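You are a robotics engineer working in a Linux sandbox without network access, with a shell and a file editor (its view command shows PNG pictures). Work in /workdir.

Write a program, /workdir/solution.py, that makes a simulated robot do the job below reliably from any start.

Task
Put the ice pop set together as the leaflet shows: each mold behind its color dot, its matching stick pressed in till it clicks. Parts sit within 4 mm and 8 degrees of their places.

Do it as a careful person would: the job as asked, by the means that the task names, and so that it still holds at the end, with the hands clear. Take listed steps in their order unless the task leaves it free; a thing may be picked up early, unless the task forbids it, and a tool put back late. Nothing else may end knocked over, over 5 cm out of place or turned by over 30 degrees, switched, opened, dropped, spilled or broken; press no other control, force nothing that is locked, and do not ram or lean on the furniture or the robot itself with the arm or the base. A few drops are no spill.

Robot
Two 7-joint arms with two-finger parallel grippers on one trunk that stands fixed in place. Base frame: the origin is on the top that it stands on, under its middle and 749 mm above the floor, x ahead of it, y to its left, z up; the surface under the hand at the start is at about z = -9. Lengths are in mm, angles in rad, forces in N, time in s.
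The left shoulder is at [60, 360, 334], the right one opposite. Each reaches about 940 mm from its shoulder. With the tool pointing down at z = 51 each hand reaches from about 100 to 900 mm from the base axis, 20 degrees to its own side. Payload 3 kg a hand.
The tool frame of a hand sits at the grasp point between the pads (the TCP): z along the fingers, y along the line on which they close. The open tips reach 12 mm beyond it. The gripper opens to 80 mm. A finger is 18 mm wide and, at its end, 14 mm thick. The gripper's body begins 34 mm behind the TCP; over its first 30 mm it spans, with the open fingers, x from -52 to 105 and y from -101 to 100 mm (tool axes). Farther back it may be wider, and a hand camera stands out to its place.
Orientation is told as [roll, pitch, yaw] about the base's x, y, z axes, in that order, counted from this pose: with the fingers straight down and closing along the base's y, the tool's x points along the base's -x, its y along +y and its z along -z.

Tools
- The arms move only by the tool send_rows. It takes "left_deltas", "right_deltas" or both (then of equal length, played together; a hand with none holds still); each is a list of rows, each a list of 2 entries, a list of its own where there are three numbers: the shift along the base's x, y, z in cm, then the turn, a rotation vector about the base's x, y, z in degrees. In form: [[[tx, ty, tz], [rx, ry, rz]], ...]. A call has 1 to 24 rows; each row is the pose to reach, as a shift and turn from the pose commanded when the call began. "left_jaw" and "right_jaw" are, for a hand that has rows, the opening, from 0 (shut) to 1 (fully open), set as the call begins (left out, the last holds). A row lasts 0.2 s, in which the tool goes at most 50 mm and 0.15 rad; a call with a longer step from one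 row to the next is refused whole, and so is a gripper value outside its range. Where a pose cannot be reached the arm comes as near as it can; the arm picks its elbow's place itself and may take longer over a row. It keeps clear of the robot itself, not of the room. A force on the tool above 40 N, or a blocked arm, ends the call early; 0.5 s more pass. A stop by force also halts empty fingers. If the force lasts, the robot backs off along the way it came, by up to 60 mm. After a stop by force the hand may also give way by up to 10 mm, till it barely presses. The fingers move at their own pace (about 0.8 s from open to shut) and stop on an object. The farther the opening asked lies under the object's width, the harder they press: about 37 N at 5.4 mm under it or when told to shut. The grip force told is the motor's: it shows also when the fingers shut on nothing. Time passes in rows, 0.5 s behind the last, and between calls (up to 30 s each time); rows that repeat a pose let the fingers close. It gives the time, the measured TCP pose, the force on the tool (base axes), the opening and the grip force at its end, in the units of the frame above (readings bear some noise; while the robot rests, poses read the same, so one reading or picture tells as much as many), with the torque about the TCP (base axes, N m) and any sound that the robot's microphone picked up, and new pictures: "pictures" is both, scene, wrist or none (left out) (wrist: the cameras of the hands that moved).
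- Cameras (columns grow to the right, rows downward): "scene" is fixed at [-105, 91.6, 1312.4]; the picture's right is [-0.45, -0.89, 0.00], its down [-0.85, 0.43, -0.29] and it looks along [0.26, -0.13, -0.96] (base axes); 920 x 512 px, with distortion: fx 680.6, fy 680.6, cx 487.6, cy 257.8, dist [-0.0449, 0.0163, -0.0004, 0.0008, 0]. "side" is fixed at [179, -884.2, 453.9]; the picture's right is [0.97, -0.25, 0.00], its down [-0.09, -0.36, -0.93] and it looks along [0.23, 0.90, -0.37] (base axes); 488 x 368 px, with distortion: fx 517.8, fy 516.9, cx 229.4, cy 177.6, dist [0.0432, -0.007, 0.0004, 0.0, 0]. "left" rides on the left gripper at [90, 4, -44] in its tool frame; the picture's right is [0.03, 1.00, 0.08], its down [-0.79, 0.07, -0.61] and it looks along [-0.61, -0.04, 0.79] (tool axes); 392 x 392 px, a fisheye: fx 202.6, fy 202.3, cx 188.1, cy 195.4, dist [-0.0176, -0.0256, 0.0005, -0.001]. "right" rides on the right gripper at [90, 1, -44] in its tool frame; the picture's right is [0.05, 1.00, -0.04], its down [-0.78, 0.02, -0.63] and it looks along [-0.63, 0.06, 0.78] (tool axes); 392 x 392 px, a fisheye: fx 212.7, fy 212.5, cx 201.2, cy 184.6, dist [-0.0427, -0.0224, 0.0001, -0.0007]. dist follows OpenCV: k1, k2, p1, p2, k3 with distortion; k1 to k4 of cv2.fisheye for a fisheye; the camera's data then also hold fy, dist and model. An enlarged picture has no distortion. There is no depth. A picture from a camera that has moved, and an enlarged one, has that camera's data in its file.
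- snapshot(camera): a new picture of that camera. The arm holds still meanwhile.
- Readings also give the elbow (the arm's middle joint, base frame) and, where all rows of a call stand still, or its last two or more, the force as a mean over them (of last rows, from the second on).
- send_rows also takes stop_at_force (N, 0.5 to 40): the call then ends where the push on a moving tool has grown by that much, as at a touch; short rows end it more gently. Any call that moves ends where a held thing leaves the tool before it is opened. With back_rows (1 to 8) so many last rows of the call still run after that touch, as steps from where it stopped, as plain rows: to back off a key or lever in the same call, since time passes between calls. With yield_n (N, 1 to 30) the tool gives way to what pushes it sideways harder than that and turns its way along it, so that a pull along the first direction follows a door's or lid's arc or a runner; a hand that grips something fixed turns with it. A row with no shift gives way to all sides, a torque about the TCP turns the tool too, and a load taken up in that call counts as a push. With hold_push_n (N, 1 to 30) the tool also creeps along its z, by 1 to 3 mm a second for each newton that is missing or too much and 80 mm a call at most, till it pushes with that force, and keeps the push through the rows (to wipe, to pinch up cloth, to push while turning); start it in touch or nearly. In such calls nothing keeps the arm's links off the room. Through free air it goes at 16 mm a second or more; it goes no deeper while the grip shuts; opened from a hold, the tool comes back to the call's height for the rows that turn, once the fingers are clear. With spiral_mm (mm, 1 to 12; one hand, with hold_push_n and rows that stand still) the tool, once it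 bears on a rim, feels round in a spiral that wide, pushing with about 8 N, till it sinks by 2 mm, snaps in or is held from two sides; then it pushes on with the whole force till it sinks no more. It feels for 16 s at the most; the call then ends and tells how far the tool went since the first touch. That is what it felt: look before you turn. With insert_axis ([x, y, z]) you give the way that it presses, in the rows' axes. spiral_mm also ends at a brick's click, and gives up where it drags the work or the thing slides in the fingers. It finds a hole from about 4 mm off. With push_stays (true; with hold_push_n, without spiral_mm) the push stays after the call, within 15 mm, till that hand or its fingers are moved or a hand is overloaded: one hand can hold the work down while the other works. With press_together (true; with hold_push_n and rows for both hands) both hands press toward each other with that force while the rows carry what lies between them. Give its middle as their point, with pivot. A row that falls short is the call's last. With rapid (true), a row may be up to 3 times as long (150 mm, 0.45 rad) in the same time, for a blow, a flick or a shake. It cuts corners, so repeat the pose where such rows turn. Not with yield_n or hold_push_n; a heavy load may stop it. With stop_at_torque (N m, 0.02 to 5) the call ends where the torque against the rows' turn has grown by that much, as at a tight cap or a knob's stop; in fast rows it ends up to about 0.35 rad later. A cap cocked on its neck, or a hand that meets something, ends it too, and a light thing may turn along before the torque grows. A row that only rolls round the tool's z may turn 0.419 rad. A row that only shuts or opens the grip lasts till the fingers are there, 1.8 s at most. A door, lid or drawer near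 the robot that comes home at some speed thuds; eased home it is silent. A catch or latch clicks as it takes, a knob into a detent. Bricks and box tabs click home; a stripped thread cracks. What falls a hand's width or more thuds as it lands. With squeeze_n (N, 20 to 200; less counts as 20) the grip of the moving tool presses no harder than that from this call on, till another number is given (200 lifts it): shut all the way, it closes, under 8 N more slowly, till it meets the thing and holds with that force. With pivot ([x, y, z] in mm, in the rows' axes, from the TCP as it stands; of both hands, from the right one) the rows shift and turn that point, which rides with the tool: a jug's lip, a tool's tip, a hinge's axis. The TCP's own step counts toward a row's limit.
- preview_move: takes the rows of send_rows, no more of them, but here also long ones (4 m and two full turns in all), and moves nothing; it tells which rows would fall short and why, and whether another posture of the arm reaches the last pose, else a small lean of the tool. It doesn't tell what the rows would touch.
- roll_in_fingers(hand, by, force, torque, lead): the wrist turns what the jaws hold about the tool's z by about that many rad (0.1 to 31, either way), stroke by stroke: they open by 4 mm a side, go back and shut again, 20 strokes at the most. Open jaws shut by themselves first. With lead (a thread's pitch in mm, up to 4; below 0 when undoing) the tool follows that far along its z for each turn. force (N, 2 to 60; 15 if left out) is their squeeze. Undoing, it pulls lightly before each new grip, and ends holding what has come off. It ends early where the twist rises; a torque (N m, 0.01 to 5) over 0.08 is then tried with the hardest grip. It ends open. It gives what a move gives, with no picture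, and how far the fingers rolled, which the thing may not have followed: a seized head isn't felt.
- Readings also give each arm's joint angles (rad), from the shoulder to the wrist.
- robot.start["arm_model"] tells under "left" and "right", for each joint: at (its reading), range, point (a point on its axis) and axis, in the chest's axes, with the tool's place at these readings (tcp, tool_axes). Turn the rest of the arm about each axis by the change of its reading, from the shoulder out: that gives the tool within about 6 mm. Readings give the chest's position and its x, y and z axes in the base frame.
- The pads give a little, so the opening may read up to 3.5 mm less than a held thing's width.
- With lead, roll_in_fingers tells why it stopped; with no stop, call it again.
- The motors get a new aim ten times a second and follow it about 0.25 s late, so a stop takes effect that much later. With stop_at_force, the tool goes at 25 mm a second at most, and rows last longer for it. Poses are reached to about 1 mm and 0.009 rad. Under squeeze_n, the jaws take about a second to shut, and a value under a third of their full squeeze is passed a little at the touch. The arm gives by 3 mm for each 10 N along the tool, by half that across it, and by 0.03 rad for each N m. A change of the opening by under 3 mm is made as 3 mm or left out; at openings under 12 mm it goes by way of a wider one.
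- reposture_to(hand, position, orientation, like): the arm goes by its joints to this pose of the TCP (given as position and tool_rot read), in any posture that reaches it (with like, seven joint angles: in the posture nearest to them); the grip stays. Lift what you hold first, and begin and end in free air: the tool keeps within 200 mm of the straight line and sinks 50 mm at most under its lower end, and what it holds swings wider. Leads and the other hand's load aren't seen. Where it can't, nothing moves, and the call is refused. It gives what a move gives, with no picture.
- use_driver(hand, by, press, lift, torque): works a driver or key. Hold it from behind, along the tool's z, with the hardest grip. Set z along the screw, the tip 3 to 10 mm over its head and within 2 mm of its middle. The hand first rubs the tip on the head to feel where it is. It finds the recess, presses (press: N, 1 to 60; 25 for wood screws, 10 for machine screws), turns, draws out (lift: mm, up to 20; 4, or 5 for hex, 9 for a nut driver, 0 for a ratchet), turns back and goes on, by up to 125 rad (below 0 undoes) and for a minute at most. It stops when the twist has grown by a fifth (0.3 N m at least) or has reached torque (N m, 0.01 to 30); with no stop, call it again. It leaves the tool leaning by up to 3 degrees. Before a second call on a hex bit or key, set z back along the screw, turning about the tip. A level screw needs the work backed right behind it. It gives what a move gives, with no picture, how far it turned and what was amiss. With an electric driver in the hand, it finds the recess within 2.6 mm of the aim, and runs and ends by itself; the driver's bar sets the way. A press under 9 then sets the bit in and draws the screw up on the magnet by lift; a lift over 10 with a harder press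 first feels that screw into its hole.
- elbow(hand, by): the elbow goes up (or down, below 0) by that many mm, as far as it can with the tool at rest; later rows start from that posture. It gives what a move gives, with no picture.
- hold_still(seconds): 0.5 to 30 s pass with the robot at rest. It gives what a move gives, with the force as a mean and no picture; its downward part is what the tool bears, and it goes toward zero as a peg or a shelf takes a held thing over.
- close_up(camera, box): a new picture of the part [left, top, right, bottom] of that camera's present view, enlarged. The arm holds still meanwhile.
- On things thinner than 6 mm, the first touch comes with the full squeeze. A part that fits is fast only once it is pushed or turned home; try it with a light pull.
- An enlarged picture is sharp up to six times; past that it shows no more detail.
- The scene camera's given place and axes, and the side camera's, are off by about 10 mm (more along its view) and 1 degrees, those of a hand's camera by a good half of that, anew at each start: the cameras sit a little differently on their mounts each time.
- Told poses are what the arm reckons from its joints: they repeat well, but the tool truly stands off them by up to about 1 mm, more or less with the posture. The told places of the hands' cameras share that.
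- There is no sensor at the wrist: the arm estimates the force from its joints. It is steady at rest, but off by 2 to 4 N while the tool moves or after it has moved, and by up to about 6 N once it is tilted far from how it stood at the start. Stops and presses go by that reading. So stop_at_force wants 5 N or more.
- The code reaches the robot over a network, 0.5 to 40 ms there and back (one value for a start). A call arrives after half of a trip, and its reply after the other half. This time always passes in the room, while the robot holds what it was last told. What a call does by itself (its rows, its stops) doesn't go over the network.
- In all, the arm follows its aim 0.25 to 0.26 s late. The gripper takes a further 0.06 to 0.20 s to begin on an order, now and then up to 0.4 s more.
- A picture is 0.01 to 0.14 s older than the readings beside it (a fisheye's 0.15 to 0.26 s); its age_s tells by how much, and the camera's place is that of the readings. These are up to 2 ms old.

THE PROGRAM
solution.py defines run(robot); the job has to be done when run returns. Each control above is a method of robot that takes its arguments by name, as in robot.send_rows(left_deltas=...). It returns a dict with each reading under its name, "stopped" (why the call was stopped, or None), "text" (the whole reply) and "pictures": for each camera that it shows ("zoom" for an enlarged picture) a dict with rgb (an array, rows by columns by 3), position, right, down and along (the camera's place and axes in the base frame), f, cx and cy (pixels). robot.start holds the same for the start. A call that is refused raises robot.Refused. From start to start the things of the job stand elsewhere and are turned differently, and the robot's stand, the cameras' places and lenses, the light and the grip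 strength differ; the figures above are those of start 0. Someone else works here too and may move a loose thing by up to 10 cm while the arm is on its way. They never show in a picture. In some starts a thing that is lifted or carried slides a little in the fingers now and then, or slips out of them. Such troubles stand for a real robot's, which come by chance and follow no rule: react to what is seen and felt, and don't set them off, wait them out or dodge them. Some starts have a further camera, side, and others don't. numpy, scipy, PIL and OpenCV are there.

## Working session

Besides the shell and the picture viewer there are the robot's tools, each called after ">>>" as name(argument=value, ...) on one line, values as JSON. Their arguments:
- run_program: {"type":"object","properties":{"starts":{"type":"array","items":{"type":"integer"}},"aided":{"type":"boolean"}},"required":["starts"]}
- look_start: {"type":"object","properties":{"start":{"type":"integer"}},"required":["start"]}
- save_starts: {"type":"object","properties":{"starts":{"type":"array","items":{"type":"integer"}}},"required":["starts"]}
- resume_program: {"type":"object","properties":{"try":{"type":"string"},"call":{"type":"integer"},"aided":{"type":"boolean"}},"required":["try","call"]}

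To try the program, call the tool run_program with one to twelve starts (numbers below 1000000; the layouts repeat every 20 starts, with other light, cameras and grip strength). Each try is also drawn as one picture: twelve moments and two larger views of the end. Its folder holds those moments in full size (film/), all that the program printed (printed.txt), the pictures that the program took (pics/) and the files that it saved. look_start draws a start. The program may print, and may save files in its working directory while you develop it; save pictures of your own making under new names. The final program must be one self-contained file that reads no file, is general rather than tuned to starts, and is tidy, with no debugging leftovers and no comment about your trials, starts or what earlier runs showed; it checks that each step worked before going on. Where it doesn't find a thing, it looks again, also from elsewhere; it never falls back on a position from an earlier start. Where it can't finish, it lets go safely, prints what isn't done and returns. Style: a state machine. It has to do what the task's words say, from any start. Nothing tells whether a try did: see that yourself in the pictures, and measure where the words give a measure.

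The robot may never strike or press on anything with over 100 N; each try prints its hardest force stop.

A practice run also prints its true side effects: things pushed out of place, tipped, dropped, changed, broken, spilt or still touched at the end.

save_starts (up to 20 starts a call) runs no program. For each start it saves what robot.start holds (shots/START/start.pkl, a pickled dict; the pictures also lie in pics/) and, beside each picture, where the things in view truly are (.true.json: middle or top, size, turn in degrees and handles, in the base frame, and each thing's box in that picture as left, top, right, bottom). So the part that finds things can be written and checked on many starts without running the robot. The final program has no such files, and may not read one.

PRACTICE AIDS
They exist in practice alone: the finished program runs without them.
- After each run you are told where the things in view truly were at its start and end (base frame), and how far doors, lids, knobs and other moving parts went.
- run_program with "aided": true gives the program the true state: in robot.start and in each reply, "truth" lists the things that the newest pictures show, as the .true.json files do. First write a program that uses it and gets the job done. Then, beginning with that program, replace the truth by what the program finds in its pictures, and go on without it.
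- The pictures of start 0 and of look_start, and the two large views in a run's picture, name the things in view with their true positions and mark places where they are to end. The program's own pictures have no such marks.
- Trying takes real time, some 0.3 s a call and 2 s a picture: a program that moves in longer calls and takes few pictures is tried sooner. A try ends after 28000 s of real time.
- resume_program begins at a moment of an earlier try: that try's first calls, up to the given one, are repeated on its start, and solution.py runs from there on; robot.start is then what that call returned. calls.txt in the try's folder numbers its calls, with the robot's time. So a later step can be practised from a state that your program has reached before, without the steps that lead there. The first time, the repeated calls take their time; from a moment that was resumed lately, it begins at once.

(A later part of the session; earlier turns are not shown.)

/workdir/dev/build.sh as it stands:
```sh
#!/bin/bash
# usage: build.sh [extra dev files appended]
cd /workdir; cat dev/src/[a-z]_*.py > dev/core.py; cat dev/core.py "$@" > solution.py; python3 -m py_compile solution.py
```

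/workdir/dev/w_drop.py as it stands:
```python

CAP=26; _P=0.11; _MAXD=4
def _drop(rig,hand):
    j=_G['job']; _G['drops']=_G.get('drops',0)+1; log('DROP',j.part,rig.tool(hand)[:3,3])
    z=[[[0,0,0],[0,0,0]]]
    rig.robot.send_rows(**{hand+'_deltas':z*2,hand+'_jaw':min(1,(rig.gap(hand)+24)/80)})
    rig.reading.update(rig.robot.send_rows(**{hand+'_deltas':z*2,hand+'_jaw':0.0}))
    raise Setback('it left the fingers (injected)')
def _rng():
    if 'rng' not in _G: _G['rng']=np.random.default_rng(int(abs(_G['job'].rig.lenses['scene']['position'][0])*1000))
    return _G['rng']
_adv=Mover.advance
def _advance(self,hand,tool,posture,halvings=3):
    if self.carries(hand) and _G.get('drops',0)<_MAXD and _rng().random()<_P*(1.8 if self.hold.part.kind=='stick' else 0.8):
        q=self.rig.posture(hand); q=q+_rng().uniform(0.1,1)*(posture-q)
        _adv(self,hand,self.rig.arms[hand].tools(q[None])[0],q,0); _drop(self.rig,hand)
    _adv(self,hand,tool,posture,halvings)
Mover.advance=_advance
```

>>> run_program(starts=[72,73,74,75,76,77,78,79])

```text
start 72: the program ran to its end; ended at 1030 s after 694 calls; force stops 0; side effects: none; picture: runs/024_start72/film.png
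truly, at the start (base frame, mm): ice pop stand middle [361.0, -81.0, 21.0], turned -75.0 degrees; red ice pop mold middle [249.0, 171.0, 12.0], turned 98.0 degrees; orange ice pop mold middle [359.0, 187.0, 12.0], turned 82.0 degrees; yellow ice pop mold middle [350.0, 256.0, 12.0], turned -92.0 degrees; green ice pop mold middle [245.0, 94.0, 12.0], turned 96.0 degrees; blue ice pop mold middle [370.0, 105.0, 12.0], turned -74.0 degrees; purple ice pop mold middle [238.0, 250.0, 12.0], turned 98.0 degrees; red ice pop stick middle [387.0, -281.0, 62.0], turned -88.0 degrees; orange ice pop stick middle [407.0, -351.0, 62.0], turned 106.0 degrees; yellow ice pop stick middle [427.0, -421.0, 62.0], turned 96.0 degrees; green ice pop stick middle [325.0, -375.0, 62.0], turned 88.0 degrees; blue ice pop stick middle [345.0, -445.0, 62.0], turned -84.0 degrees; purple ice pop stick middle [304.0, -305.0, 62.0], turned 106.0 degrees; bamboo drying board middle [366.0, -363.0, 30.0], turned -74.0 degrees; leaflet middle [593.0, -93.0, 128.0], turned -81.0 degrees
truly, at the end (base frame, mm): ice pop stand middle [361.0, -81.0, 21.0], turned -75.0 degrees; red ice pop mold middle [376.0, -5.0, 46.0], turned 105.0 degrees; orange ice pop mold middle [394.0, -72.0, 46.0], turned 105.0 degrees; yellow ice pop mold middle [411.0, -140.0, 46.0], turned 104.0 degrees; green ice pop mold middle [311.0, -22.0, 46.0], turned 105.0 degrees; blue ice pop mold middle [330.0, -90.0, 46.0], turned 105.0 degrees; purple ice pop mold middle [348.0, -157.0, 46.0], turned 105.0 degrees; red ice pop stick middle [376.0, -4.0, 81.0], turned -74.0 degrees; orange ice pop stick middle [394.0, -72.0, 81.0], turned 104.0 degrees; yellow ice pop stick middle [411.0, -140.0, 81.0], turned 104.0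 degrees; green ice pop stick middle [311.0, -21.0, 81.0], turned -76.0 degrees; blue ice pop stick middle [330.0, -90.0, 81.0], turned 105.0 degrees; purple ice pop stick middle [348.0, -157.0, 81.0], turned 105.0 degrees; bamboo drying board middle [365.0, -363.0, 30.0], turned -74.0 degrees
0 setbacks; All molds are in the stand and all sticks have clicked.

start 73: the program ran to its end; ended at 960 s after 705 calls; force stops 0; side effects: none; picture: runs/024_start73/film.png
truly, at the start (base frame, mm): ice pop stand middle [316.0, -154.0, 23.0], turned 35.0 degrees; red ice pop mold middle [256.0, 158.0, 14.0], turned 100.0 degrees; orange ice pop mold middle [394.0, 180.0, 14.0], turned 7.0 degrees; yellow ice pop mold middle [287.0, 74.0, 14.0], turned -8.0 degrees; green ice pop mold middle [361.0, 276.0, 14.0], turned 105.0 degrees; blue ice pop mold middle [391.0, 86.0, 14.0], turned -79.0 degrees; purple ice pop mold middle [241.0, 245.0, 14.0], turned 100.0 degrees; red ice pop stick middle [462.0, -437.0, 64.0], turned 98.0 degrees; orange ice pop stick middle [443.0, -292.0, 64.0], turned 98.0 degrees; yellow ice pop stick middle [357.0, -303.0, 64.0], turned -75.0 degrees; green ice pop stick middle [377.0, -448.0, 64.0], turned 98.0 degrees; blue ice pop stick middle [367.0, -376.0, 64.0], turned 98.0 degrees; purple ice pop stick middle [452.0, -364.0, 64.0], turned 98.0 degrees; leaflet middle [624.0, -62.0, 130.0], turned -82.0 degrees; bamboo drying board middle [410.0, -370.0, 32.0], turned -82.0 degrees; mold tray middle [320.0, 169.0, 4.0], turned -80.0 degrees
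truly, at the end (base frame, mm): ice pop stand middle [316.0, -154.0, 23.0], turned 35.0 degrees; red ice pop mold middle [240.0, -168.0, 48.0], turned 35.0 degrees; orange ice pop mold middle [297.0, -126.0, 48.0], turned 36.0 degrees; yellow ice pop mold middle [355.0, -86.0, 48.0], turned 36.0 degrees; green ice pop mold middle [277.0, -224.0, 48.0], turned 35.0 degrees; blue ice pop mold middle [335.0, -182.0, 48.0], turned 35.0 degrees; purple ice pop mold middle [393.0, -141.0, 48.0], turned 35.0 degrees; red ice pop stick middle [240.0, -168.0, 84.0], turned -145.0 degrees; orange ice pop stick middle [298.0, -125.0, 84.0], turned 36.0 degrees; yellow ice pop stick middle [356.0, -85.0, 84.0], turned -144.0 degrees; green ice pop stick middle [278.0, -223.0, 84.0], turned -144.0 degrees; blue ice pop stick middle [336.0, -182.0, 84.0], turned -144.0 degrees; purple ice pop stick middle [394.0, -140.0, 84.0], turned -144.0 degrees; bamboo drying board middle [410.0, -370.0, 32.0], turned -82.0 degrees
0 setbacks; All molds are in the stand and all sticks have clicked.

start 74: the program ran to its end; ended at 1069 s after 717 calls; force stops 0; side effects: none; picture: runs/024_start74/film.png
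truly, at the start (base frame, mm): ice pop stand middle [297.0, 24.0, 14.0], turned 13.0 degrees; red ice pop mold middle [258.0, 305.0, 6.0], turned 98.0 degrees; orange ice pop mold middle [364.0, 399.0, 6.0], turned -82.0 degrees; yellow ice pop mold middle [366.0, 303.0, 6.0], turned 94.0 degrees; green ice pop mold middle [386.0, 233.0, 6.0], turned -84.0 degrees; blue ice pop mold middle [283.0, 227.0, 6.0], turned 95.0 degrees; purple ice pop mold middle [247.0, 383.0, 6.0], turned 98.0 degrees; red ice pop stick middle [324.0, -174.0, 51.0], turned 99.0 degrees; orange ice pop stick middle [411.0, -226.0, 51.0], turned -81.0 degrees; yellow ice pop stick middle [400.0, -161.0, 51.0], turned -91.0 degrees; green ice pop stick middle [346.0, -304.0, 51.0], turned -81.0 degrees; blue ice pop stick middle [422.0, -291.0, 51.0], turned -81.0 degrees; purple ice pop stick middle [335.0, -239.0, 51.0], turned -68.0 degrees; leaflet middle [609.0, 31.0, 123.0], turned -79.0 degrees; bamboo drying board middle [373.0, -232.0, 21.0], turned -81.0 degrees; mold tray middle [317.0, 313.0, -2.0], turned -82.0 degrees
truly, at the end (base frame, mm): ice pop stand middle [297.0, 24.0, 14.0], turned 13.0 degrees; red ice pop mold middle [228.0, 39.0, 36.0], turned 13.0 degrees; orange ice pop mold middle [290.0, 53.0, 36.0], turned 13.0 degrees; yellow ice pop mold middle [353.0, 69.0, 36.0], turned 13.0 degrees; green ice pop mold middle [242.0, -20.0, 36.0], turned 13.0 degrees; blue ice pop mold middle [304.0, -6.0, 36.0], turned -167.0 degrees; purple ice pop mold middle [366.0, 9.0, 36.0], turned 12.0 degrees; red ice pop stick middle [228.0, 39.0, 68.0], turned -167.0 degrees; orange ice pop stick middle [290.0, 54.0, 68.0], turned 13.0 degrees; yellow ice pop stick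 middle [353.0, 69.0, 68.0], turned 13.0 degrees; green ice pop stick middle [243.0, -20.0, 68.0], turned -167.0 degrees; blue ice pop stick middle [304.0, -6.0, 68.0], turned 12.0 degrees; purple ice pop stick middle [366.0, 9.0, 68.0], turned 12.0 degrees
0 setbacks; All molds are in the stand and all sticks have clicked.

start 75: the program ran to its end; ended at 1001 s after 677 calls; force stops 0; side effects: none; picture: runs/024_start75/film.png
truly, at the start (base frame, mm): ice pop stand middle [278.0, -99.0, 18.0], turned 151.0 degrees; red ice pop mold middle [285.0, 210.0, 10.0], turned 87.0 degrees; orange ice pop mold middle [300.0, 113.0, 10.0], turned 173.0 degrees; yellow ice pop mold middle [420.0, 98.0, 10.0], turned -92.0 degrees; green ice pop mold middle [433.0, 188.0, 10.0], turned -93.0 degrees; blue ice pop mold middle [427.0, 282.0, 10.0], turned 1.0 degrees; purple ice pop mold middle [290.0, 294.0, 10.0], turned 87.0 degrees; red ice pop stick middle [352.0, -340.0, 54.0], turned 81.0 degrees; orange ice pop stick middle [277.0, -328.0, 54.0], turned 77.0 degrees; yellow ice pop stick middle [287.0, -263.0, 54.0], turned 81.0 degrees; green ice pop stick middle [362.0, -275.0, 54.0], turned 80.0 degrees; blue ice pop stick middle [266.0, -392.0, 54.0], turned 81.0 degrees; purple ice pop stick middle [342.0, -404.0, 54.0], turned 81.0 degrees; leaflet middle [602.0, -75.0, 127.0], turned -93.0 degrees; bamboo drying board middle [314.0, -334.0, 25.0], turned -99.0 degrees; mold tray middle [348.0, 206.0, 2.0], turned -93.0 degrees
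truly, at the end (base frame, mm): ice pop stand middle [278.0, -99.0, 18.0], turned 151.0 degrees; red ice pop mold middle [319.0, -155.0, 40.0], turned -29.0 degrees; orange ice pop mold middle [263.0, -124.0, 40.0], turned 151.0 degrees; yellow ice pop mold middle [208.0, -94.0, 40.0], turned 151.0 degrees; green ice pop mold middle [349.0, -104.0, 40.0], turned -29.0 degrees; blue ice pop mold middle [292.0, -72.0, 40.0], turned -29.0 degrees; purple ice pop mold middle [237.0, -42.0, 40.0], turned -29.0 degrees; red ice pop stick middle [319.0, -155.0, 71.0], turned -30.0 degrees; orange ice pop stick middle [264.0, -124.0, 71.0], turned -29.0 degrees; yellow ice pop stick middle [208.0, -95.0, 71.0], turned 151.0 degrees; green ice pop stick middle [349.0, -104.0, 71.0], turned 151.0 degrees; blue ice pop stick middle [293.0, -72.0, 72.0], turned 151.0 degrees; purple ice pop stick middle [237.0, -42.0, 72.0], turned 151.0 degrees; bamboo drying board middle [314.0, -334.0, 25.0], turned -99.0 degrees
0 setbacks; All molds are in the stand and all sticks have clicked.

start 76: the program ran to its end; ended at 953 s after 685 calls; force stops 0; side effects: none; picture: runs/024_start76/film.png
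truly, at the start (base frame, mm): ice pop stand middle [256.0, -39.0, 21.0], turned -163.0 degrees; red ice pop mold middle [320.0, 275.0, 13.0], turned 77.0 degrees; orange ice pop mold middle [449.0, 324.0, 13.0], turned 67.0 degrees; yellow ice pop mold middle [420.0, 186.0, 13.0], turned -78.0 degrees; green ice pop mold middle [312.0, 185.0, 13.0], turned -170.0 degrees; blue ice pop mold middle [459.0, 251.0, 13.0], turned -115.0 degrees; purple ice pop mold middle [339.0, 360.0, 13.0], turned 77.0 degrees; red ice pop stick middle [239.0, -258.0, 59.0], turned -99.0 degrees; orange ice pop stick middle [298.0, -345.0, 59.0], turned 64.0 degrees; yellow ice pop stick middle [334.0, -213.0, 59.0], turned 74.0 degrees; green ice pop stick middle [257.0, -192.0, 59.0], turned 74.0 degrees; blue ice pop stick middle [316.0, -279.0, 59.0], turned -123.0 degrees; purple ice pop stick middle [220.0, -323.0, 59.0], turned -106.0 degrees; leaflet middle [567.0, -66.0, 130.0], turned -102.0 degrees; bamboo drying board middle [277.0, -268.0, 29.0], turned -106.0 degrees; mold tray middle [383.0, 261.0, 4.0], turned -103.0 degrees
truly, at the end (base frame, mm): ice pop stand middle [256.0, -38.0, 21.0], turned -164.0 degrees; red ice pop mold middle [329.0, -50.0, 44.0], turned -163.0 degrees; orange ice pop mold middle [265.0, -69.0, 44.0], turned 16.0 degrees; yellow ice pop mold middle [201.0, -87.0, 44.0], turned 17.0 degrees; green ice pop mold middle [311.0, 10.0, 44.0], turned -164.0 degrees; blue ice pop mold middle [247.0, -8.0, 44.0], turned 16.0 degrees; purple ice pop mold middle [184.0, -27.0, 44.0], turned 17.0 degrees; red ice pop stick middle [330.0, -50.0, 77.0], turned 16.0 degrees; orange ice pop stick middle [265.0, -69.0, 77.0], turned 16.0 degrees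; yellow ice pop stick middle [202.0, -86.0, 77.0], turned 17.0 degrees; green ice pop stick middle [312.0, 10.0, 77.0], turned 16.0 degrees; blue ice pop stick middle [247.0, -8.0, 77.0], turned -164.0 degrees; purple ice pop stick middle [184.0, -27.0, 77.0], turned 17.0 degrees
0 setbacks; All molds are in the stand and all sticks have clicked.

start 77: the program ran to its end; ended at 1103 s after 763 calls; force stops 0; side effects: none; picture: runs/024_start77/film.png
truly, at the start (base frame, mm): ice pop stand middle [399.0, -49.0, 19.0], turned 179.0 degrees; red ice pop mold middle [247.0, 238.0, 10.0], turned 103.0 degrees; orange ice pop mold middle [350.0, 358.0, 10.0], turned 4.0 degrees; yellow ice pop mold middle [273.0, 167.0, 10.0], turned 98.0 degrees; green ice pop mold middle [390.0, 191.0, 10.0], turned 117.0 degrees; blue ice pop mold middle [388.0, 268.0, 10.0], turned -70.0 degrees; purple ice pop mold middle [228.0, 323.0, 10.0], turned 103.0 degrees; red ice pop stick middle [466.0, -249.0, 58.0], turned 111.0 degrees; orange ice pop stick middle [390.0, -278.0, 58.0], turned -62.0 degrees; yellow ice pop stick middle [366.0, -213.0, 58.0], turned 111.0 degrees; green ice pop stick middle [415.0, -343.0, 58.0], turned -69.0 degrees; blue ice pop stick middle [442.0, -185.0, 58.0], turned -69.0 degrees; purple ice pop stick middle [491.0, -314.0, 58.0], turned 101.0 degrees; bamboo drying board middle [428.0, -264.0, 27.0], turned -69.0 degrees; leaflet middle [626.0, 36.0, 127.0], turned -77.0 degrees; mold tray middle [311.0, 252.0, 1.0], turned -77.0 degrees
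truly, at the end (base frame, mm): ice pop stand middle [398.0, -49.0, 19.0], turned 179.0 degrees; red ice pop mold middle [464.0, -81.0, 42.0], turned 179.0 degrees; orange ice pop mold middle [397.0, -80.0, 42.0], turned -1.0 degrees; yellow ice pop mold middle [330.0, -79.0, 42.0], turned -1.0 degrees; green ice pop mold middle [466.0, -20.0, 42.0], turned -1.0 degrees; blue ice pop mold middle [398.0, -17.0, 42.0], turned -1.0 degrees; purple ice pop mold middle [331.0, -15.0, 42.0], turned -1.0 degrees; red ice pop stick middle [464.0, -81.0, 76.0], turned 179.0 degrees; orange ice pop stick middle [397.0, -80.0, 76.0], turned -1.0 degrees; yellow ice pop stick middle [330.0, -79.0, 76.0], turned 179.0 degrees; green ice pop stick middle [467.0, -20.0, 76.0], turned -1.0 degrees; blue ice pop stick middle [399.0, -17.0, 76.0], turned -1.0 degrees; purple ice pop stick middle [332.0, -15.0, 76.0], turned 178.0 degrees
1 setbacks; All molds are in the stand and all sticks have clicked.

start 78: the program ran to its end; ended at 898 s after 681 calls; force stops 0; side effects: none; picture: runs/024_start78/film.png
truly, at the start (base frame, mm): ice pop stand middle [310.0, -93.0, 22.0], turned 5.0 degrees; red ice pop mold middle [313.0, 226.0, 14.0], turned 88.0 degrees; orange ice pop mold middle [431.0, 129.0, 14.0], turned -87.0 degrees; yellow ice pop mold middle [428.0, 222.0, 14.0], turned -113.0 degrees; green ice pop mold middle [415.0, 299.0, 14.0], turned -93.0 degrees; blue ice pop mold middle [315.0, 137.0, 14.0], turned 89.0 degrees; purple ice pop mold middle [316.0, 303.0, 14.0], turned 88.0 degrees; red ice pop stick middle [401.0, -320.0, 60.0], turned 64.0 degrees; orange ice pop stick middle [383.0, -385.0, 60.0], turned 75.0 degrees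; yellow ice pop stick middle [306.0, -364.0, 60.0], turned 58.0 degrees; green ice pop stick middle [324.0, -299.0, 60.0], turned -105.0 degrees; blue ice pop stick middle [419.0, -254.0, 60.0], turned 58.0 degrees; purple ice pop stick middle [342.0, -233.0, 60.0], turned 84.0 degrees; bamboo drying board middle [363.0, -309.0, 30.0], turned -105.0 degrees; leaflet middle [618.0, -112.0, 131.0], turned -91.0 degrees; mold tray middle [370.0, 224.0, 6.0], turned -92.0 degrees
truly, at the end (base frame, mm): ice pop stand middle [310.0, -93.0, 22.0], turned 6.0 degrees; red ice pop mold middle [241.0, -69.0, 45.0], turned -174.0 degrees; orange ice pop mold middle [307.0, -62.0, 45.0], turned 5.0 degrees; yellow ice pop mold middle [372.0, -56.0, 45.0], turned 6.0 degrees; green ice pop mold middle [248.0, -129.0, 45.0], turned 6.0 degrees; blue ice pop mold middle [313.0, -123.0, 45.0], turned 4.0 degrees; purple ice pop mold middle [379.0, -116.0, 45.0], turned 6.0 degrees; red ice pop stick middle [241.0, -69.0, 78.0], turned 6.0 degrees; orange ice pop stick middle [308.0, -62.0, 79.0], turned -175.0 degrees; yellow ice pop stick middle [372.0, -56.0, 79.0], turned 6.0 degrees; green ice pop stick middle [249.0, -129.0, 79.0], turned -174.0 degrees; blue ice pop stick middle [313.0, -123.0, 79.0], turned 4.0 degrees; purple ice pop stick middle [380.0, -116.0, 79.0], turned 5.0 degrees; bamboo drying board middle [362.0, -309.0, 30.0], turned -105.0 degrees
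0 setbacks; All molds are in the stand and all sticks have clicked.

start 79: the program ran to its end; ended at 1130 s after 757 calls; force stops 0; side effects: none; picture: runs/024_start79/film.png
truly, at the start (base frame, mm): ice pop stand middle [402.0, -37.0, 23.0], turned 92.0 degrees; red ice pop mold middle [262.0, 248.0, 14.0], turned 92.0 degrees; orange ice pop mold middle [256.0, 167.0, 14.0], turned -96.0 degrees; yellow ice pop mold middle [400.0, 344.0, 14.0], turned -58.0 degrees; green ice pop mold middle [405.0, 166.0, 14.0], turned -127.0 degrees; blue ice pop mold middle [402.0, 253.0, 14.0], turned 88.0 degrees; purple ice pop mold middle [259.0, 334.0, 14.0], turned 92.0 degrees; red ice pop stick middle [296.0, -301.0, 64.0], turned -84.0 degrees; orange ice pop stick middle [390.0, -364.0, 64.0], turned -84.0 degrees; yellow ice pop stick middle [382.0, -291.0, 64.0], turned 112.0 degrees; green ice pop stick middle [288.0, -228.0, 64.0], turned 96.0 degrees; blue ice pop stick middle [304.0, -374.0, 64.0], turned -68.0 degrees; purple ice pop stick middle [374.0, -218.0, 64.0], turned 101.0 degrees; leaflet middle [595.0, -15.0, 130.0], turned -89.0 degrees; bamboo drying board middle [339.0, -296.0, 32.0], turned -84.0 degrees; mold tray middle [326.0, 250.0, 4.0], turned -88.0 degrees
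truly, at the end (base frame, mm): ice pop stand middle [402.0, -37.0, 23.0], turned 92.0 degrees; red ice pop mold middle [372.0, -110.0, 48.0], turned 92.0 degrees; orange ice pop mold middle [369.0, -39.0, 48.0], turned 91.0 degrees; yellow ice pop mold middle [367.0, 32.0, 48.0], turned 92.0 degrees; green ice pop mold middle [439.0, -107.0, 48.0], turned 92.0 degrees; blue ice pop mold middle [435.0, -35.0, 48.0], turned 92.0 degrees; purple ice pop mold middle [434.0, 35.0, 48.0], turned 92.0 degrees; red ice pop stick middle [372.0, -110.0, 84.0], turned -88.0 degrees; orange ice pop stick middle [369.0, -39.0, 84.0], turned -89.0 degrees; yellow ice pop stick middle [367.0, 32.0, 84.0], turned 92.0 degrees; green ice pop stick middle [439.0, -107.0, 84.0], turned -87.0 degrees; blue ice pop stick middle [435.0, -35.0, 84.0], turned -87.0 degrees; purple ice pop stick middle [434.0, 35.0, 84.0], turned 92.0 degrees; bamboo drying board middle [339.0, -296.0, 32.0], turned -84.0 degrees
1 setbacks; All molds are in the stand and all sticks have clicked.
```

```bash
cd /workdir && cp -r dev/src dev/src_024 && for r in 024_start77 024_start79; do echo "=== $r"; grep -n -B7 -A3 "PRINT.*:" runs/$r/log.txt | cut -c1-300; done
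```

```text
=== 024_start77
155- 361.0   refit blue mold [51] [0.93] [3.3 1.4] 
156- 361.0 == PICK blue mold call 213
157- 361.0   plan blue mold cost 7.4 left z -67 w 41 open 48 tilt 19 lift 110 [ 0.2  0.1 -0.1  2.5  0.2  0.8 -2.8]
158- 366.8   refit blue mold [52] [0.89] [0.5 0.2] 
159- 371.6     send left [412.  277.8  14.9] off [0.5 0.7 0.2] gap 40.3 F [ 0.3 -0.6 -0.4]   
160- 372.7     send left [412.  277.8  14.9] off [0.5 0.7 0.2] gap 40.3 F [ 0.3 -0.7 -0.4]   
161- 373.8     send left [411.7 277.1  39.3] off [ 0.2  0.  -0.4] gap 40.3 F [-0.2 -0.3 -0.4]   
162: 375.3 PRINT blue mold, pick: it left the fingers
163- 375.3 == RECOVER blue mold call 223
164- 378.3 == SURVEY blue mold call 226
165- 382.8   stand 54 True [] [398.5 -49.4  43.6] 178.7 
=== 024_start79
62-  85.0     send left [392.8 339.6  17.6] off [-0.4 -0.1 -0.2] gap 46.6 F [ 2.6  0.2 -0.9]   
63-  86.1     send left [392.8 339.6  17.6] off [-0.4 -0.1 -0.2] gap 46.6 F [ 2.6  0.1 -0.8]   
64-  87.2     send left [392.8 339.4  42.5] off [-0.5 -0.3 -0.2] gap 46.6 F [-0.6  0.9 -1.3]   
65-  88.7     send left [392.6 339.6 128. ] off [-0.7 -0.1  0.2] gap 46.6 F [-0.8  0.2 -1.4]   
66-  88.7 == ROUTE yellow mold call 58
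67-  88.7 == HAND_OVER yellow mold call 58
68-  97.7   hold left [17, 18] [0.41, 0.41, 0.94] [-1.3 -0.2 26.2] [  1.8 -60.7   0.2] 
69:  97.7 PRINT yellow mold, hand_over: it has shifted in the fingers
70-  97.7 == RECOVER yellow mold call 66
71-  98.8     send left [337.1  13.7 227.3] off [ 0.2  0.  -0.4] gap 46.6 F [ 0.7  1.9 -1. ]   
72-  99.7 == SURVEY yellow mold call 68
```

View /workdir/runs/024_start77/film.png

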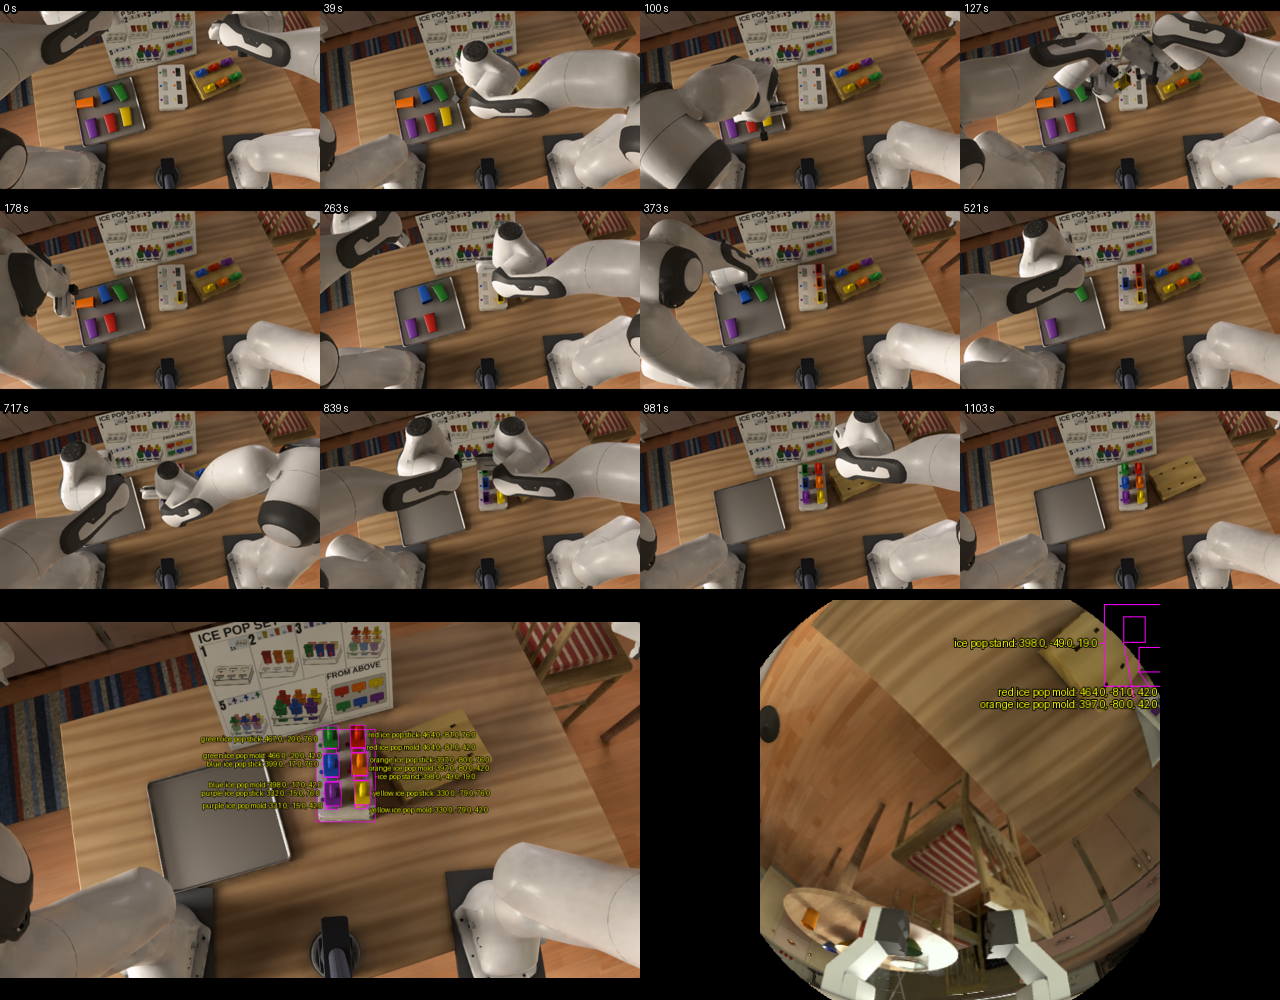

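```bash
cd /workdir && sed -n '72,110p' runs/024_start79/log.txt | grep -v "refit" | cut -c1-140; sed -i 's/_MAXD=4/_MAXD=2/' dev/w_drop.py && dev/build.sh dev/w_log.py dev/w_drop.py
```

```text
  99.7 == SURVEY yellow mold call 68
 107.7   stand 20 True [] [402.  -37.6  49.5] 92.0 
 107.7 == ROUTE yellow mold call 76
 107.7 == LAY_DOWN yellow mold call 76
 107.7   plan yellow mold cost 5.7 left z -46 w 45 open 58 tilt 4 lift 110 [ 0.8  0.2 -0.7  2.5  0.1  0.5  1.8]
 116.9     send left [525.2 350.6  82.5] off [-0.1 -0.1 -0.3] gap 46.2 F [-0.3 -0.8 -0.1]   
 119.8     send left [525.7 350.7  35.5] off [ 0.4  0.  -0.2] gap 46.2 F [1.7 1.  1. ]   
 124.0 == CHOOSE yellow mold call 83
 124.0   plan yellow mold cost 5.9 left z -46 w 45 open 58 tilt 4 lift 110 [ 0.8  0.2 -0.7  2.5  0.1  0.5  1.8]
 124.0 == APPROACH yellow mold call 83
 124.0   plan yellow mold cost 5.9 left z -46 w 45 open 58 tilt 4 lift 110 [ 0.8  0.2 -0.7  2.5  0.1  0.5  1.8]
 131.8 == PICK yellow mold call 87
 131.8   plan yellow mold cost 5.8 left z -46 w 45 open 58 tilt 4 lift 110 [ 0.8  0.2 -0.7  2.5  0.1  0.5  1.8]
 141.0     send left [529.6 326.3  14.3] off [-0.6 -0.1 -0.2] gap 45.9 F [ 0.6 -0.5  1.3]   
 142.1     send left [529.6 326.3  14.3] off [-0.6 -0.1 -0.2] gap 45.9 F [ 0.6 -0.3  1.3]   
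 143.2     send left [529.6 326.2  39.5] off [-0.6 -0.1  0.1] gap 45.9 F [-0.3 -0.4 -0.1]   
 144.7     send left [529.5 326.3 124.5] off [-0.8 -0.   0. ] gap 45.9 F [ 0.9  0.2 -1.3]   
 144.7 == ROUTE yellow mold call 96
 144.7 == HAND_OVER yellow mold call 96
 144.7 REFUSED reposture_to it found no way there; nothing moved
 156.6   hold left [25, 26] [0.97] [-0.6 -0.1  0.9] [-0.2 -0.2 -0.4] 
 161.7     send right [345.7 -16.8 246.7] off [-0.  0.  0.] gap 30.6 F [-0.4 -0.1  0.1]   
 162.8     send right [345.7 -16.8 246.7] off [-0.  0.  0.] gap 30.6 F [-0.4 -0.1  0.2]   
 165.9   hold right [27, 28] [0.96] [-0.  -0.1 -0.2] [-0.5 -0.2  0.1] 
 165.9 == ROUTE yellow mold call 113
 165.9 == CARRY yellow mold call 113
```

>>> run_program(starts=[80,81,82,83,84,85,86,87], aided=true)

```text
start 80: the program ran to its end; ended at 1230 s after 909 calls; force stops 0; side effects: none; picture: runs/025_start80/film.png
truly, at the start (base frame, mm): ice pop stand middle [311.0, -37.0, 16.0], turned -168.0 degrees; red ice pop mold middle [243.0, 175.0, 7.0], turned 105.0 degrees; orange ice pop mold middle [381.0, 115.0, 7.0], turned 130.0 degrees; yellow ice pop mold middle [343.0, 201.0, 7.0], turned 121.0 degrees; green ice pop mold middle [339.0, 297.0, 7.0], turned -76.0 degrees; blue ice pop mold middle [264.0, 96.0, 7.0], turned 62.0 degrees; purple ice pop mold middle [223.0, 255.0, 7.0], turned 105.0 degrees; red ice pop stick middle [497.0, -389.0, 54.0], turned -66.0 degrees; orange ice pop stick middle [383.0, -277.0, 54.0], turned -75.0 degrees; yellow ice pop stick middle [401.0, -343.0, 54.0], turned 105.0 degrees; green ice pop stick middle [479.0, -322.0, 54.0], turned -75.0 degrees; blue ice pop stick middle [461.0, -255.0, 54.0], turned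 106.0 degrees; purple ice pop stick middle [419.0, -410.0, 54.0], turned 119.0 degrees; leaflet middle [603.0, 40.0, 124.0], turned -75.0 degrees; bamboo drying board middle [440.0, -333.0, 24.0], turned -75.0 degrees; mold tray middle [303.0, 191.0, -2.0], turned -75.0 degrees
truly, at the end (base frame, mm): ice pop stand middle [310.0, -37.0, 16.0], turned -168.0 degrees; red ice pop mold middle [382.0, -53.0, 39.0], turned 13.0 degrees; orange ice pop mold middle [317.0, -69.0, 39.0], turned 12.0 degrees; yellow ice pop mold middle [252.0, -81.0, 39.0], turned 13.0 degrees; green ice pop mold middle [368.0, 9.0, 39.0], turned -168.0 degrees; blue ice pop mold middle [303.0, -6.0, 39.0], turned 13.0 degrees; purple ice pop mold middle [238.0, -20.0, 39.0], turned 13.0 degrees; red ice pop stick middle [383.0, -53.0, 72.0], turned 14.0 degrees; orange ice pop stick middle [317.0, -68.0, 73.0], turned 12.0 degrees; yellow ice pop stick middle [253.0, -81.0, 73.0], turned -167.0 degrees; green ice pop stick middle [368.0, 9.0, 73.0], turned 13.0 degrees; blue ice pop stick middle [304.0, -6.0, 72.0], turned -167.0 degrees; purple ice pop stick middle [239.0, -20.0, 73.0], turned -167.0 degrees; bamboo drying board middle [440.0, -333.0, 24.0], turned -75.0 degrees
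3 setbacks; All molds are in the stand and all sticks have clicked.

start 81: the program ran to its end; ended at 1464 s after 1012 calls; force stops 0; side effects: none; picture: runs/025_start81/film.png
truly, at the start (base frame, mm): ice pop stand middle [262.0, 22.0, 17.0], turned -159.0 degrees; red ice pop mold middle [243.0, 327.0, 8.0], turned 85.0 degrees; orange ice pop mold middle [234.0, 256.0, 8.0], turned 84.0 degrees; yellow ice pop mold middle [370.0, 410.0, 8.0], turned 86.0 degrees; green ice pop mold middle [375.0, 310.0, 8.0], turned -137.0 degrees; blue ice pop mold middle [376.0, 227.0, 8.0], turned 93.0 degrees; purple ice pop mold middle [251.0, 409.0, 8.0], turned 85.0 degrees; red ice pop stick middle [221.0, -134.0, 55.0], turned 73.0 degrees; orange ice pop stick middle [283.0, -280.0, 55.0], turned -94.0 degrees; yellow ice pop stick middle [203.0, -270.0, 55.0], turned 83.0 degrees; green ice pop stick middle [212.0, -202.0, 55.0], turned 83.0 degrees; blue ice pop stick middle [300.0, -145.0, 55.0], turned -99.0 degrees; purple ice pop stick middle [291.0, -212.0, 55.0], turned -82.0 degrees; leaflet middle [524.0, 10.0, 125.0], turned -94.0 degrees; mold tray middle [304.0, 321.0, -1.0], turned -95.0 degrees; bamboo drying board middle [252.0, -207.0, 25.0], turned -97.0 degrees
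truly, at the end (base frame, mm): ice pop stand middle [262.0, 22.0, 17.0], turned -159.0 degrees; red ice pop mold middle [336.0, 18.0, 40.0], turned 22.0 degrees; orange ice pop mold middle [273.0, -8.0, 40.0], turned -159.0 degrees; yellow ice pop mold middle [211.0, -32.0, 40.0], turned 21.0 degrees; green ice pop mold middle [313.0, 76.0, 40.0], turned 21.0 degrees; blue ice pop mold middle [250.0, 52.0, 40.0], turned 21.0 degrees; purple ice pop mold middle [190.0, 27.0, 40.0], turned 22.0 degrees; red ice pop stick middle [336.0, 18.0, 74.0], turned 22.0 degrees; orange ice pop stick middle [273.0, -7.0, 73.0], turned 21.0 degrees; yellow ice pop stick middle [212.0, -31.0, 73.0], turned -158.0 degrees; green ice pop stick middle [313.0, 76.0, 73.0], turned 21.0 degrees; blue ice pop stick middle [251.0, 52.0, 73.0], turned -159.0 degrees; purple ice pop stick middle [190.0, 27.0, 73.0], turned -158.0 degrees
3 setbacks; All molds are in the stand and all sticks have clicked.

start 82: the program ran to its end; ended at 995 s after 731 calls; force stops 0; side effects: none; picture: runs/025_start82/film.png
truly, at the start (base frame, mm): ice pop stand middle [278.0, -6.0, 16.0], turned 93.0 degrees; red ice pop mold middle [348.0, 268.0, 8.0], turned 78.0 degrees; orange ice pop mold middle [337.0, 203.0, 8.0], turned -107.0 degrees; yellow ice pop mold middle [455.0, 241.0, 8.0], turned -128.0 degrees; green ice pop mold middle [482.0, 311.0, 8.0], turned -123.0 degrees; blue ice pop mold middle [451.0, 171.0, 8.0], turned 73.0 degrees; purple ice pop mold middle [365.0, 344.0, 8.0], turned 78.0 degrees; red ice pop stick middle [238.0, -288.0, 53.0], turned -90.0 degrees; orange ice pop stick middle [238.0, -221.0, 53.0], turned -90.0 degrees; yellow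 ice pop stick middle [316.0, -288.0, 53.0], turned -90.0 degrees; green ice pop stick middle [316.0, -355.0, 53.0], turned -90.0 degrees; blue ice pop stick middle [237.0, -354.0, 53.0], turned -90.0 degrees; purple ice pop stick middle [317.0, -222.0, 53.0], turned -104.0 degrees; leaflet middle [593.0, -62.0, 125.0], turned -102.0 degrees; mold tray middle [405.0, 255.0, -1.0], turned -102.0 degrees; bamboo drying board middle [277.0, -288.0, 24.0], turned -90.0 degrees
truly, at the end (base frame, mm): ice pop stand middle [279.0, -6.0, 16.0], turned 93.0 degrees; red ice pop mold middle [252.0, -71.0, 39.0], turned 93.0 degrees; orange ice pop mold middle [248.0, -6.0, 39.0], turned 93.0 degrees; yellow ice pop mold middle [246.0, 58.0, 39.0], turned 93.0 degrees; green ice pop mold middle [313.0, -69.0, 39.0], turned 93.0 degrees; blue ice pop mold middle [310.0, -5.0, 39.0], turned 93.0 degrees; purple ice pop mold middle [306.0, 60.0, 39.0], turned 93.0 degrees; red ice pop stick middle [252.0, -71.0, 71.0], turned -87.0 degrees; orange ice pop stick middle [248.0, -6.0, 71.0], turned 94.0 degrees; yellow ice pop stick middle [245.0, 58.0, 71.0], turned -86.0 degrees; green ice pop stick middle [313.0, -69.0, 71.0], turned 93.0 degrees; blue ice pop stick middle [310.0, -4.0, 71.0], turned -87.0 degrees; purple ice pop stick middle [306.0, 60.0, 71.0], turned -87.0 degrees
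1 setbacks; All molds are in the stand and all sticks have clicked.

start 83: the program ran to its end; ended at 2189 s after 1448 calls; force stops 0; side effects: none; picture: runs/025_start83/film.png
truly, at the start (base frame, mm): ice pop stand middle [271.0, -104.0, 19.0], turned 2.0 degrees; red ice pop mold middle [236.0, 178.0, 10.0], turned 90.0 degrees; orange ice pop mold middle [245.0, 83.0, 10.0], turned 98.0 degrees; yellow ice pop mold middle [348.0, 247.0, 10.0], turned 106.0 degrees; green ice pop mold middle [368.0, 180.0, 10.0], turned 81.0 degrees; blue ice pop mold middle [355.0, 99.0, 10.0], turned -4.0 degrees; purple ice pop mold middle [235.0, 258.0, 10.0], turned 90.0 degrees; red ice pop stick middle [288.0, -298.0, 59.0], turned -75.0 degrees; orange ice pop stick middle [244.0, -457.0, 59.0], turned 105.0 degrees; yellow ice pop stick middle [225.0, -389.0, 59.0], turned -59.0 degrees; green ice pop stick middle [306.0, -367.0, 59.0], turned 105.0 degrees; blue ice pop stick middle [207.0, -320.0, 59.0], turned 115.0 degrees; purple ice pop stick middle [324.0, -436.0, 59.0], turned -75.0 degrees; leaflet middle [552.0, 33.0, 127.0], turned -88.0 degrees; bamboo drying board middle [266.0, -378.0, 28.0], turned -75.0 degrees
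truly, at the end (base frame, mm): ice pop stand middle [271.0, -104.0, 19.0], turned 2.0 degrees; red ice pop mold middle [56.0, 136.0, 6.0], turned -146.0 degrees; orange ice pop mold middle [269.0, -72.0, 43.0], turned 2.0 degrees; yellow ice pop mold middle [338.0, -68.0, 43.0], turned 2.0 degrees; green ice pop mold middle [204.0, -138.0, 43.0], turned 2.0 degrees; blue ice pop mold middle [273.0, -136.0, 43.0], turned 1.0 degrees; purple ice pop mold middle [342.0, -133.0, 43.0], turned 2.0 degrees; red ice pop stick middle [288.0, -298.0, 59.0], turned -75.0 degrees; orange ice pop stick middle [270.0, -71.0, 78.0], turned -178.0 degrees; yellow ice pop stick middle [339.0, -68.0, 78.0], turned 2.0 degrees; green ice pop stick middle [205.0, -138.0, 78.0], turned -178.0 degrees; blue ice pop stick middle [274.0, -136.0, 78.0], turned -178.0 degrees; purple ice pop stick middle [343.0, -133.0, 78.0], turned 2.0 degrees; bamboo drying board middle [265.0, -378.0, 28.0], turned -75.0 degrees
4 setbacks; Not done: red mold, red stick.

start 84: the program ran to its end; ended at 1273 s after 850 calls; force stops 0; side effects: none; picture: runs/025_start84/film.png
truly, at the start (base frame, mm): ice pop stand middle [291.0, -2.0, 20.0], turned 4.0 degrees; red ice pop mold middle [274.0, 303.0, 11.0], turned 90.0 degrees; orange ice pop mold middle [403.0, 224.0, 11.0], turned -75.0 degrees; yellow ice pop mold middle [385.0, 384.0, 11.0], turned -104.0 degrees; green ice pop mold middle [268.0, 231.0, 11.0], turned -98.0 degrees; blue ice pop mold middle [413.0, 299.0, 11.0], turned -91.0 degrees; purple ice pop mold middle [275.0, 383.0, 11.0], turned 90.0 degrees; red ice pop stick middle [283.0, -176.0, 60.0], turned -90.0 degrees; orange ice pop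 stick middle [284.0, -249.0, 60.0], turned -93.0 degrees; yellow ice pop stick middle [367.0, -319.0, 60.0], turned -95.0 degrees; green ice pop stick middle [367.0, -176.0, 60.0], turned 90.0 degrees; blue ice pop stick middle [283.0, -319.0, 60.0], turned -90.0 degrees; purple ice pop stick middle [367.0, -248.0, 60.0], turned 90.0 degrees; mold tray middle [333.0, 302.0, 2.0], turned -90.0 degrees; leaflet middle [586.0, 22.0, 127.0], turned -92.0 degrees; bamboo drying board middle [325.0, -248.0, 29.0], turned -90.0 degrees
truly, at the end (base frame, mm): ice pop stand middle [290.0, -1.0, 20.0], turned 4.0 degrees; red ice pop mold middle [218.0, 26.0, 44.0], turned -176.0 degrees; orange ice pop mold middle [287.0, 31.0, 44.0], turned 4.0 degrees; yellow ice pop mold middle [356.0, 37.0, 44.0], turned 4.0 degrees; green ice pop mold middle [224.0, -39.0, 44.0], turned 5.0 degrees; blue ice pop mold middle [293.0, -34.0, 44.0], turned -176.0 degrees; purple ice pop mold middle [362.0, -28.0, 44.0], turned 4.0 degrees; red ice pop stick middle [218.0, 26.0, 79.0], turned 4.0 degrees; orange ice pop stick middle [288.0, 31.0, 79.0], turned 4.0 degrees; yellow ice pop stick middle [357.0, 37.0, 79.0], turned 4.0 degrees; green ice pop stick middle [224.0, -39.0, 79.0], turned 5.0 degrees; blue ice pop stick middle [293.0, -34.0, 79.0], turned 4.0 degrees; purple ice pop stick middle [362.0, -28.0, 79.0], turned -176.0 degrees
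2 setbacks; All molds are in the stand and all sticks have clicked.

start 85: the program ran to its end; ended at 1101 s after 763 calls; force stops 0; side effects: none; picture: runs/025_start85/film.png
truly, at the start (base frame, mm): ice pop stand middle [364.0, 92.0, 20.0], turned -74.0 degrees; red ice pop mold middle [301.0, 362.0, 12.0], turned 92.0 degrees; orange ice pop mold middle [410.0, 286.0, 12.0], turned 110.0 degrees; yellow ice pop mold middle [417.0, 381.0, 12.0], turned 102.0 degrees; green ice pop mold middle [419.0, 453.0, 12.0], turned -97.0 degrees; blue ice pop mold middle [303.0, 271.0, 12.0], turned 113.0 degrees; purple ice pop mold middle [299.0, 440.0, 12.0], turned 92.0 degrees; red ice pop stick middle [329.0, -159.0, 56.0], turned 83.0 degrees; orange ice pop stick middle [404.0, -93.0, 56.0], turned -89.0 degrees; yellow ice pop stick middle [405.0, -158.0, 56.0], turned -89.0 degrees; green ice pop stick middle [330.0, -223.0, 56.0], turned -89.0 degrees; blue ice pop stick middle [406.0, -222.0, 56.0], turned -89.0 degrees; purple ice pop stick middle [328.0, -95.0, 56.0], turned -89.0 degrees; leaflet middle [636.0, 94.0, 130.0], turned -88.0 degrees; bamboo drying board middle [367.0, -158.0, 28.0], turned -89.0 degrees; mold tray middle [359.0, 364.0, 4.0], turned -88.0 degrees
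truly, at the end (base frame, mm): ice pop stand middle [365.0, 92.0, 20.0], turned -74.0 degrees; red ice pop mold middle [376.0, 160.0, 42.0], turned 105.0 degrees; orange ice pop mold middle [393.0, 99.0, 42.0], turned 106.0 degrees; yellow ice pop mold middle [410.0, 39.0, 42.0], turned 106.0 degrees; green ice pop mold middle [320.0, 144.0, 42.0], turned 105.0 degrees; blue ice pop mold middle [337.0, 84.0, 42.0], turned 106.0 degrees; purple ice pop mold middle [353.0, 24.0, 42.0], turned 106.0 degrees; red ice pop stick middle [376.0, 160.0, 73.0], turned 105.0 degrees; orange ice pop stick middle [393.0, 99.0, 73.0], turned -74.0 degrees; yellow ice pop stick middle [410.0, 39.0, 73.0], turned -74.0 degrees; green ice pop stick middle [320.0, 144.0, 73.0], turned -75.0 degrees; blue ice pop stick middle [336.0, 85.0, 73.0], turned -74.0 degrees; purple ice pop stick middle [353.0, 24.0, 73.0], turned -74.0 degrees; mold tray middle [358.0, 366.0, 4.0], turned -89.0 degrees
1 setbacks; All molds are in the stand and all sticks have clicked.

start 86: the program ran to its end; ended at 1142 s after 830 calls; force stops 0; side effects: none; picture: runs/025_start86/film.png
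truly, at the start (base frame, mm): ice pop stand middle [320.0, 14.0, 22.0], turned 29.0 degrees; red ice pop mold middle [311.0, 273.0, 14.0], turned 91.0 degrees; orange ice pop mold middle [293.0, 202.0, 14.0], turned 90.0 degrees; yellow ice pop mold middle [445.0, 359.0, 14.0], turned 74.0 degrees; green ice pop mold middle [427.0, 281.0, 14.0], turned 97.0 degrees; blue ice pop mold middle [449.0, 190.0, 14.0], turned 53.0 degrees; purple ice pop mold middle [310.0, 355.0, 14.0], turned 91.0 degrees; red ice pop stick middle [412.0, -352.0, 61.0], turned -76.0 degrees; orange ice pop stick middle [328.0, -283.0, 61.0], turned 105.0 degrees; yellow ice pop stick middle [329.0, -353.0, 61.0], turned 91.0 degrees; green ice pop stick middle [327.0, -212.0, 61.0], turned -88.0 degrees; blue ice pop stick middle [410.0, -212.0, 61.0], turned 91.0 degrees; purple ice pop stick middle [411.0, -282.0, 61.0], turned 91.0 degrees; leaflet middle [630.0, -12.0, 130.0], turned -90.0 degrees; bamboo drying board middle [369.0, -282.0, 30.0], turned -89.0 degrees; mold tray middle [372.0, 274.0, 5.0], turned -89.0 degrees
truly, at the end (base frame, mm): ice pop stand middle [319.0, 17.0, 22.0], turned 31.0 degrees; red ice pop mold middle [245.0, 10.0, 46.0], turned 31.0 degrees; orange ice pop mold middle [302.0, 45.0, 46.0], turned 31.0 degrees; yellow ice pop mold middle [363.0, 79.0, 46.0], turned 31.0 degrees; green ice pop mold middle [276.0, -45.0, 46.0], turned 31.0 degrees; blue ice pop mold middle [336.0, -11.0, 46.0], turned 30.0 degrees; purple ice pop mold middle [395.0, 24.0, 46.0], turned 30.0 degrees; red ice pop stick middle [246.0, 11.0, 80.0], turned 31.0 degrees; orange ice pop stick middle [303.0, 45.0, 80.0], turned 31.0 degrees; yellow ice pop stick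 middle [363.0, 79.0, 80.0], turned -149.0 degrees; green ice pop stick middle [277.0, -45.0, 80.0], turned -149.0 degrees; blue ice pop stick middle [337.0, -10.0, 80.0], turned 30.0 degrees; purple ice pop stick middle [395.0, 24.0, 80.0], turned -150.0 degrees; bamboo drying board middle [369.0, -282.0, 30.0], turned -89.0 degrees
2 setbacks; All molds are in the stand and all sticks have clicked.

start 87: the program ran to its end; ended at 1256 s after 810 calls; force stops 0; side effects: none; picture: runs/025_start87/film.png
truly, at the start (base frame, mm): ice pop stand middle [237.0, 27.0, 23.0], turned 23.0 degrees; red ice pop mold middle [227.0, 280.0, 14.0], turned 93.0 degrees; orange ice pop mold middle [232.0, 195.0, 14.0], turned -87.0 degrees; yellow ice pop mold middle [342.0, 218.0, 14.0], turned 115.0 degrees; green ice pop mold middle [335.0, 297.0, 14.0], turned -78.0 degrees; blue ice pop mold middle [332.0, 386.0, 14.0], turned -88.0 degrees; purple ice pop mold middle [221.0, 366.0, 14.0], turned 93.0 degrees; red ice pop stick middle [284.0, -192.0, 61.0], turned 94.0 degrees; orange ice pop stick middle [365.0, -186.0, 61.0], turned 94.0 degrees; yellow ice pop stick middle [375.0, -323.0, 61.0], turned 94.0 degrees; green ice pop stick middle [294.0, -329.0, 61.0], turned 94.0 degrees; blue ice pop stick middle [289.0, -261.0, 61.0], turned -75.0 degrees; purple ice pop stick middle [370.0, -255.0, 61.0], turned 94.0 degrees; leaflet middle [565.0, 36.0, 131.0], turned -84.0 degrees; bamboo drying board middle [330.0, -258.0, 31.0], turned -86.0 degrees; mold tray middle [290.0, 284.0, 5.0], turned -87.0 degrees
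truly, at the end (base frame, mm): ice pop stand middle [238.0, 23.0, 23.0], turned 23.0 degrees; red ice pop mold middle [163.0, 26.0, 46.0], turned -157.0 degrees; orange ice pop mold middle [225.0, 52.0, 46.0], turned -157.0 degrees; yellow ice pop mold middle [286.0, 79.0, 46.0], turned 23.0 degrees; green ice pop mold middle [189.0, -32.0, 46.0], turned 24.0 degrees; blue ice pop mold middle [250.0, -5.0, 46.0], turned 23.0 degrees; purple ice pop mold middle [311.0, 20.0, 46.0], turned 24.0 degrees; red ice pop stick middle [164.0, 26.0, 79.0], turned 24.0 degrees; orange ice pop stick middle [225.0, 52.0, 79.0], turned -157.0 degrees; yellow ice pop stick middle [286.0, 79.0, 79.0], turned -157.0 degrees; green ice pop stick middle [189.0, -32.0, 80.0], turned -156.0 degrees; blue ice pop stick middle [250.0, -5.0, 79.0], turned 23.0 degrees; purple ice pop stick middle [312.0, 20.0, 79.0], turned -157.0 degrees
1 setbacks; All molds are in the stand and all sticks have clicked.
```

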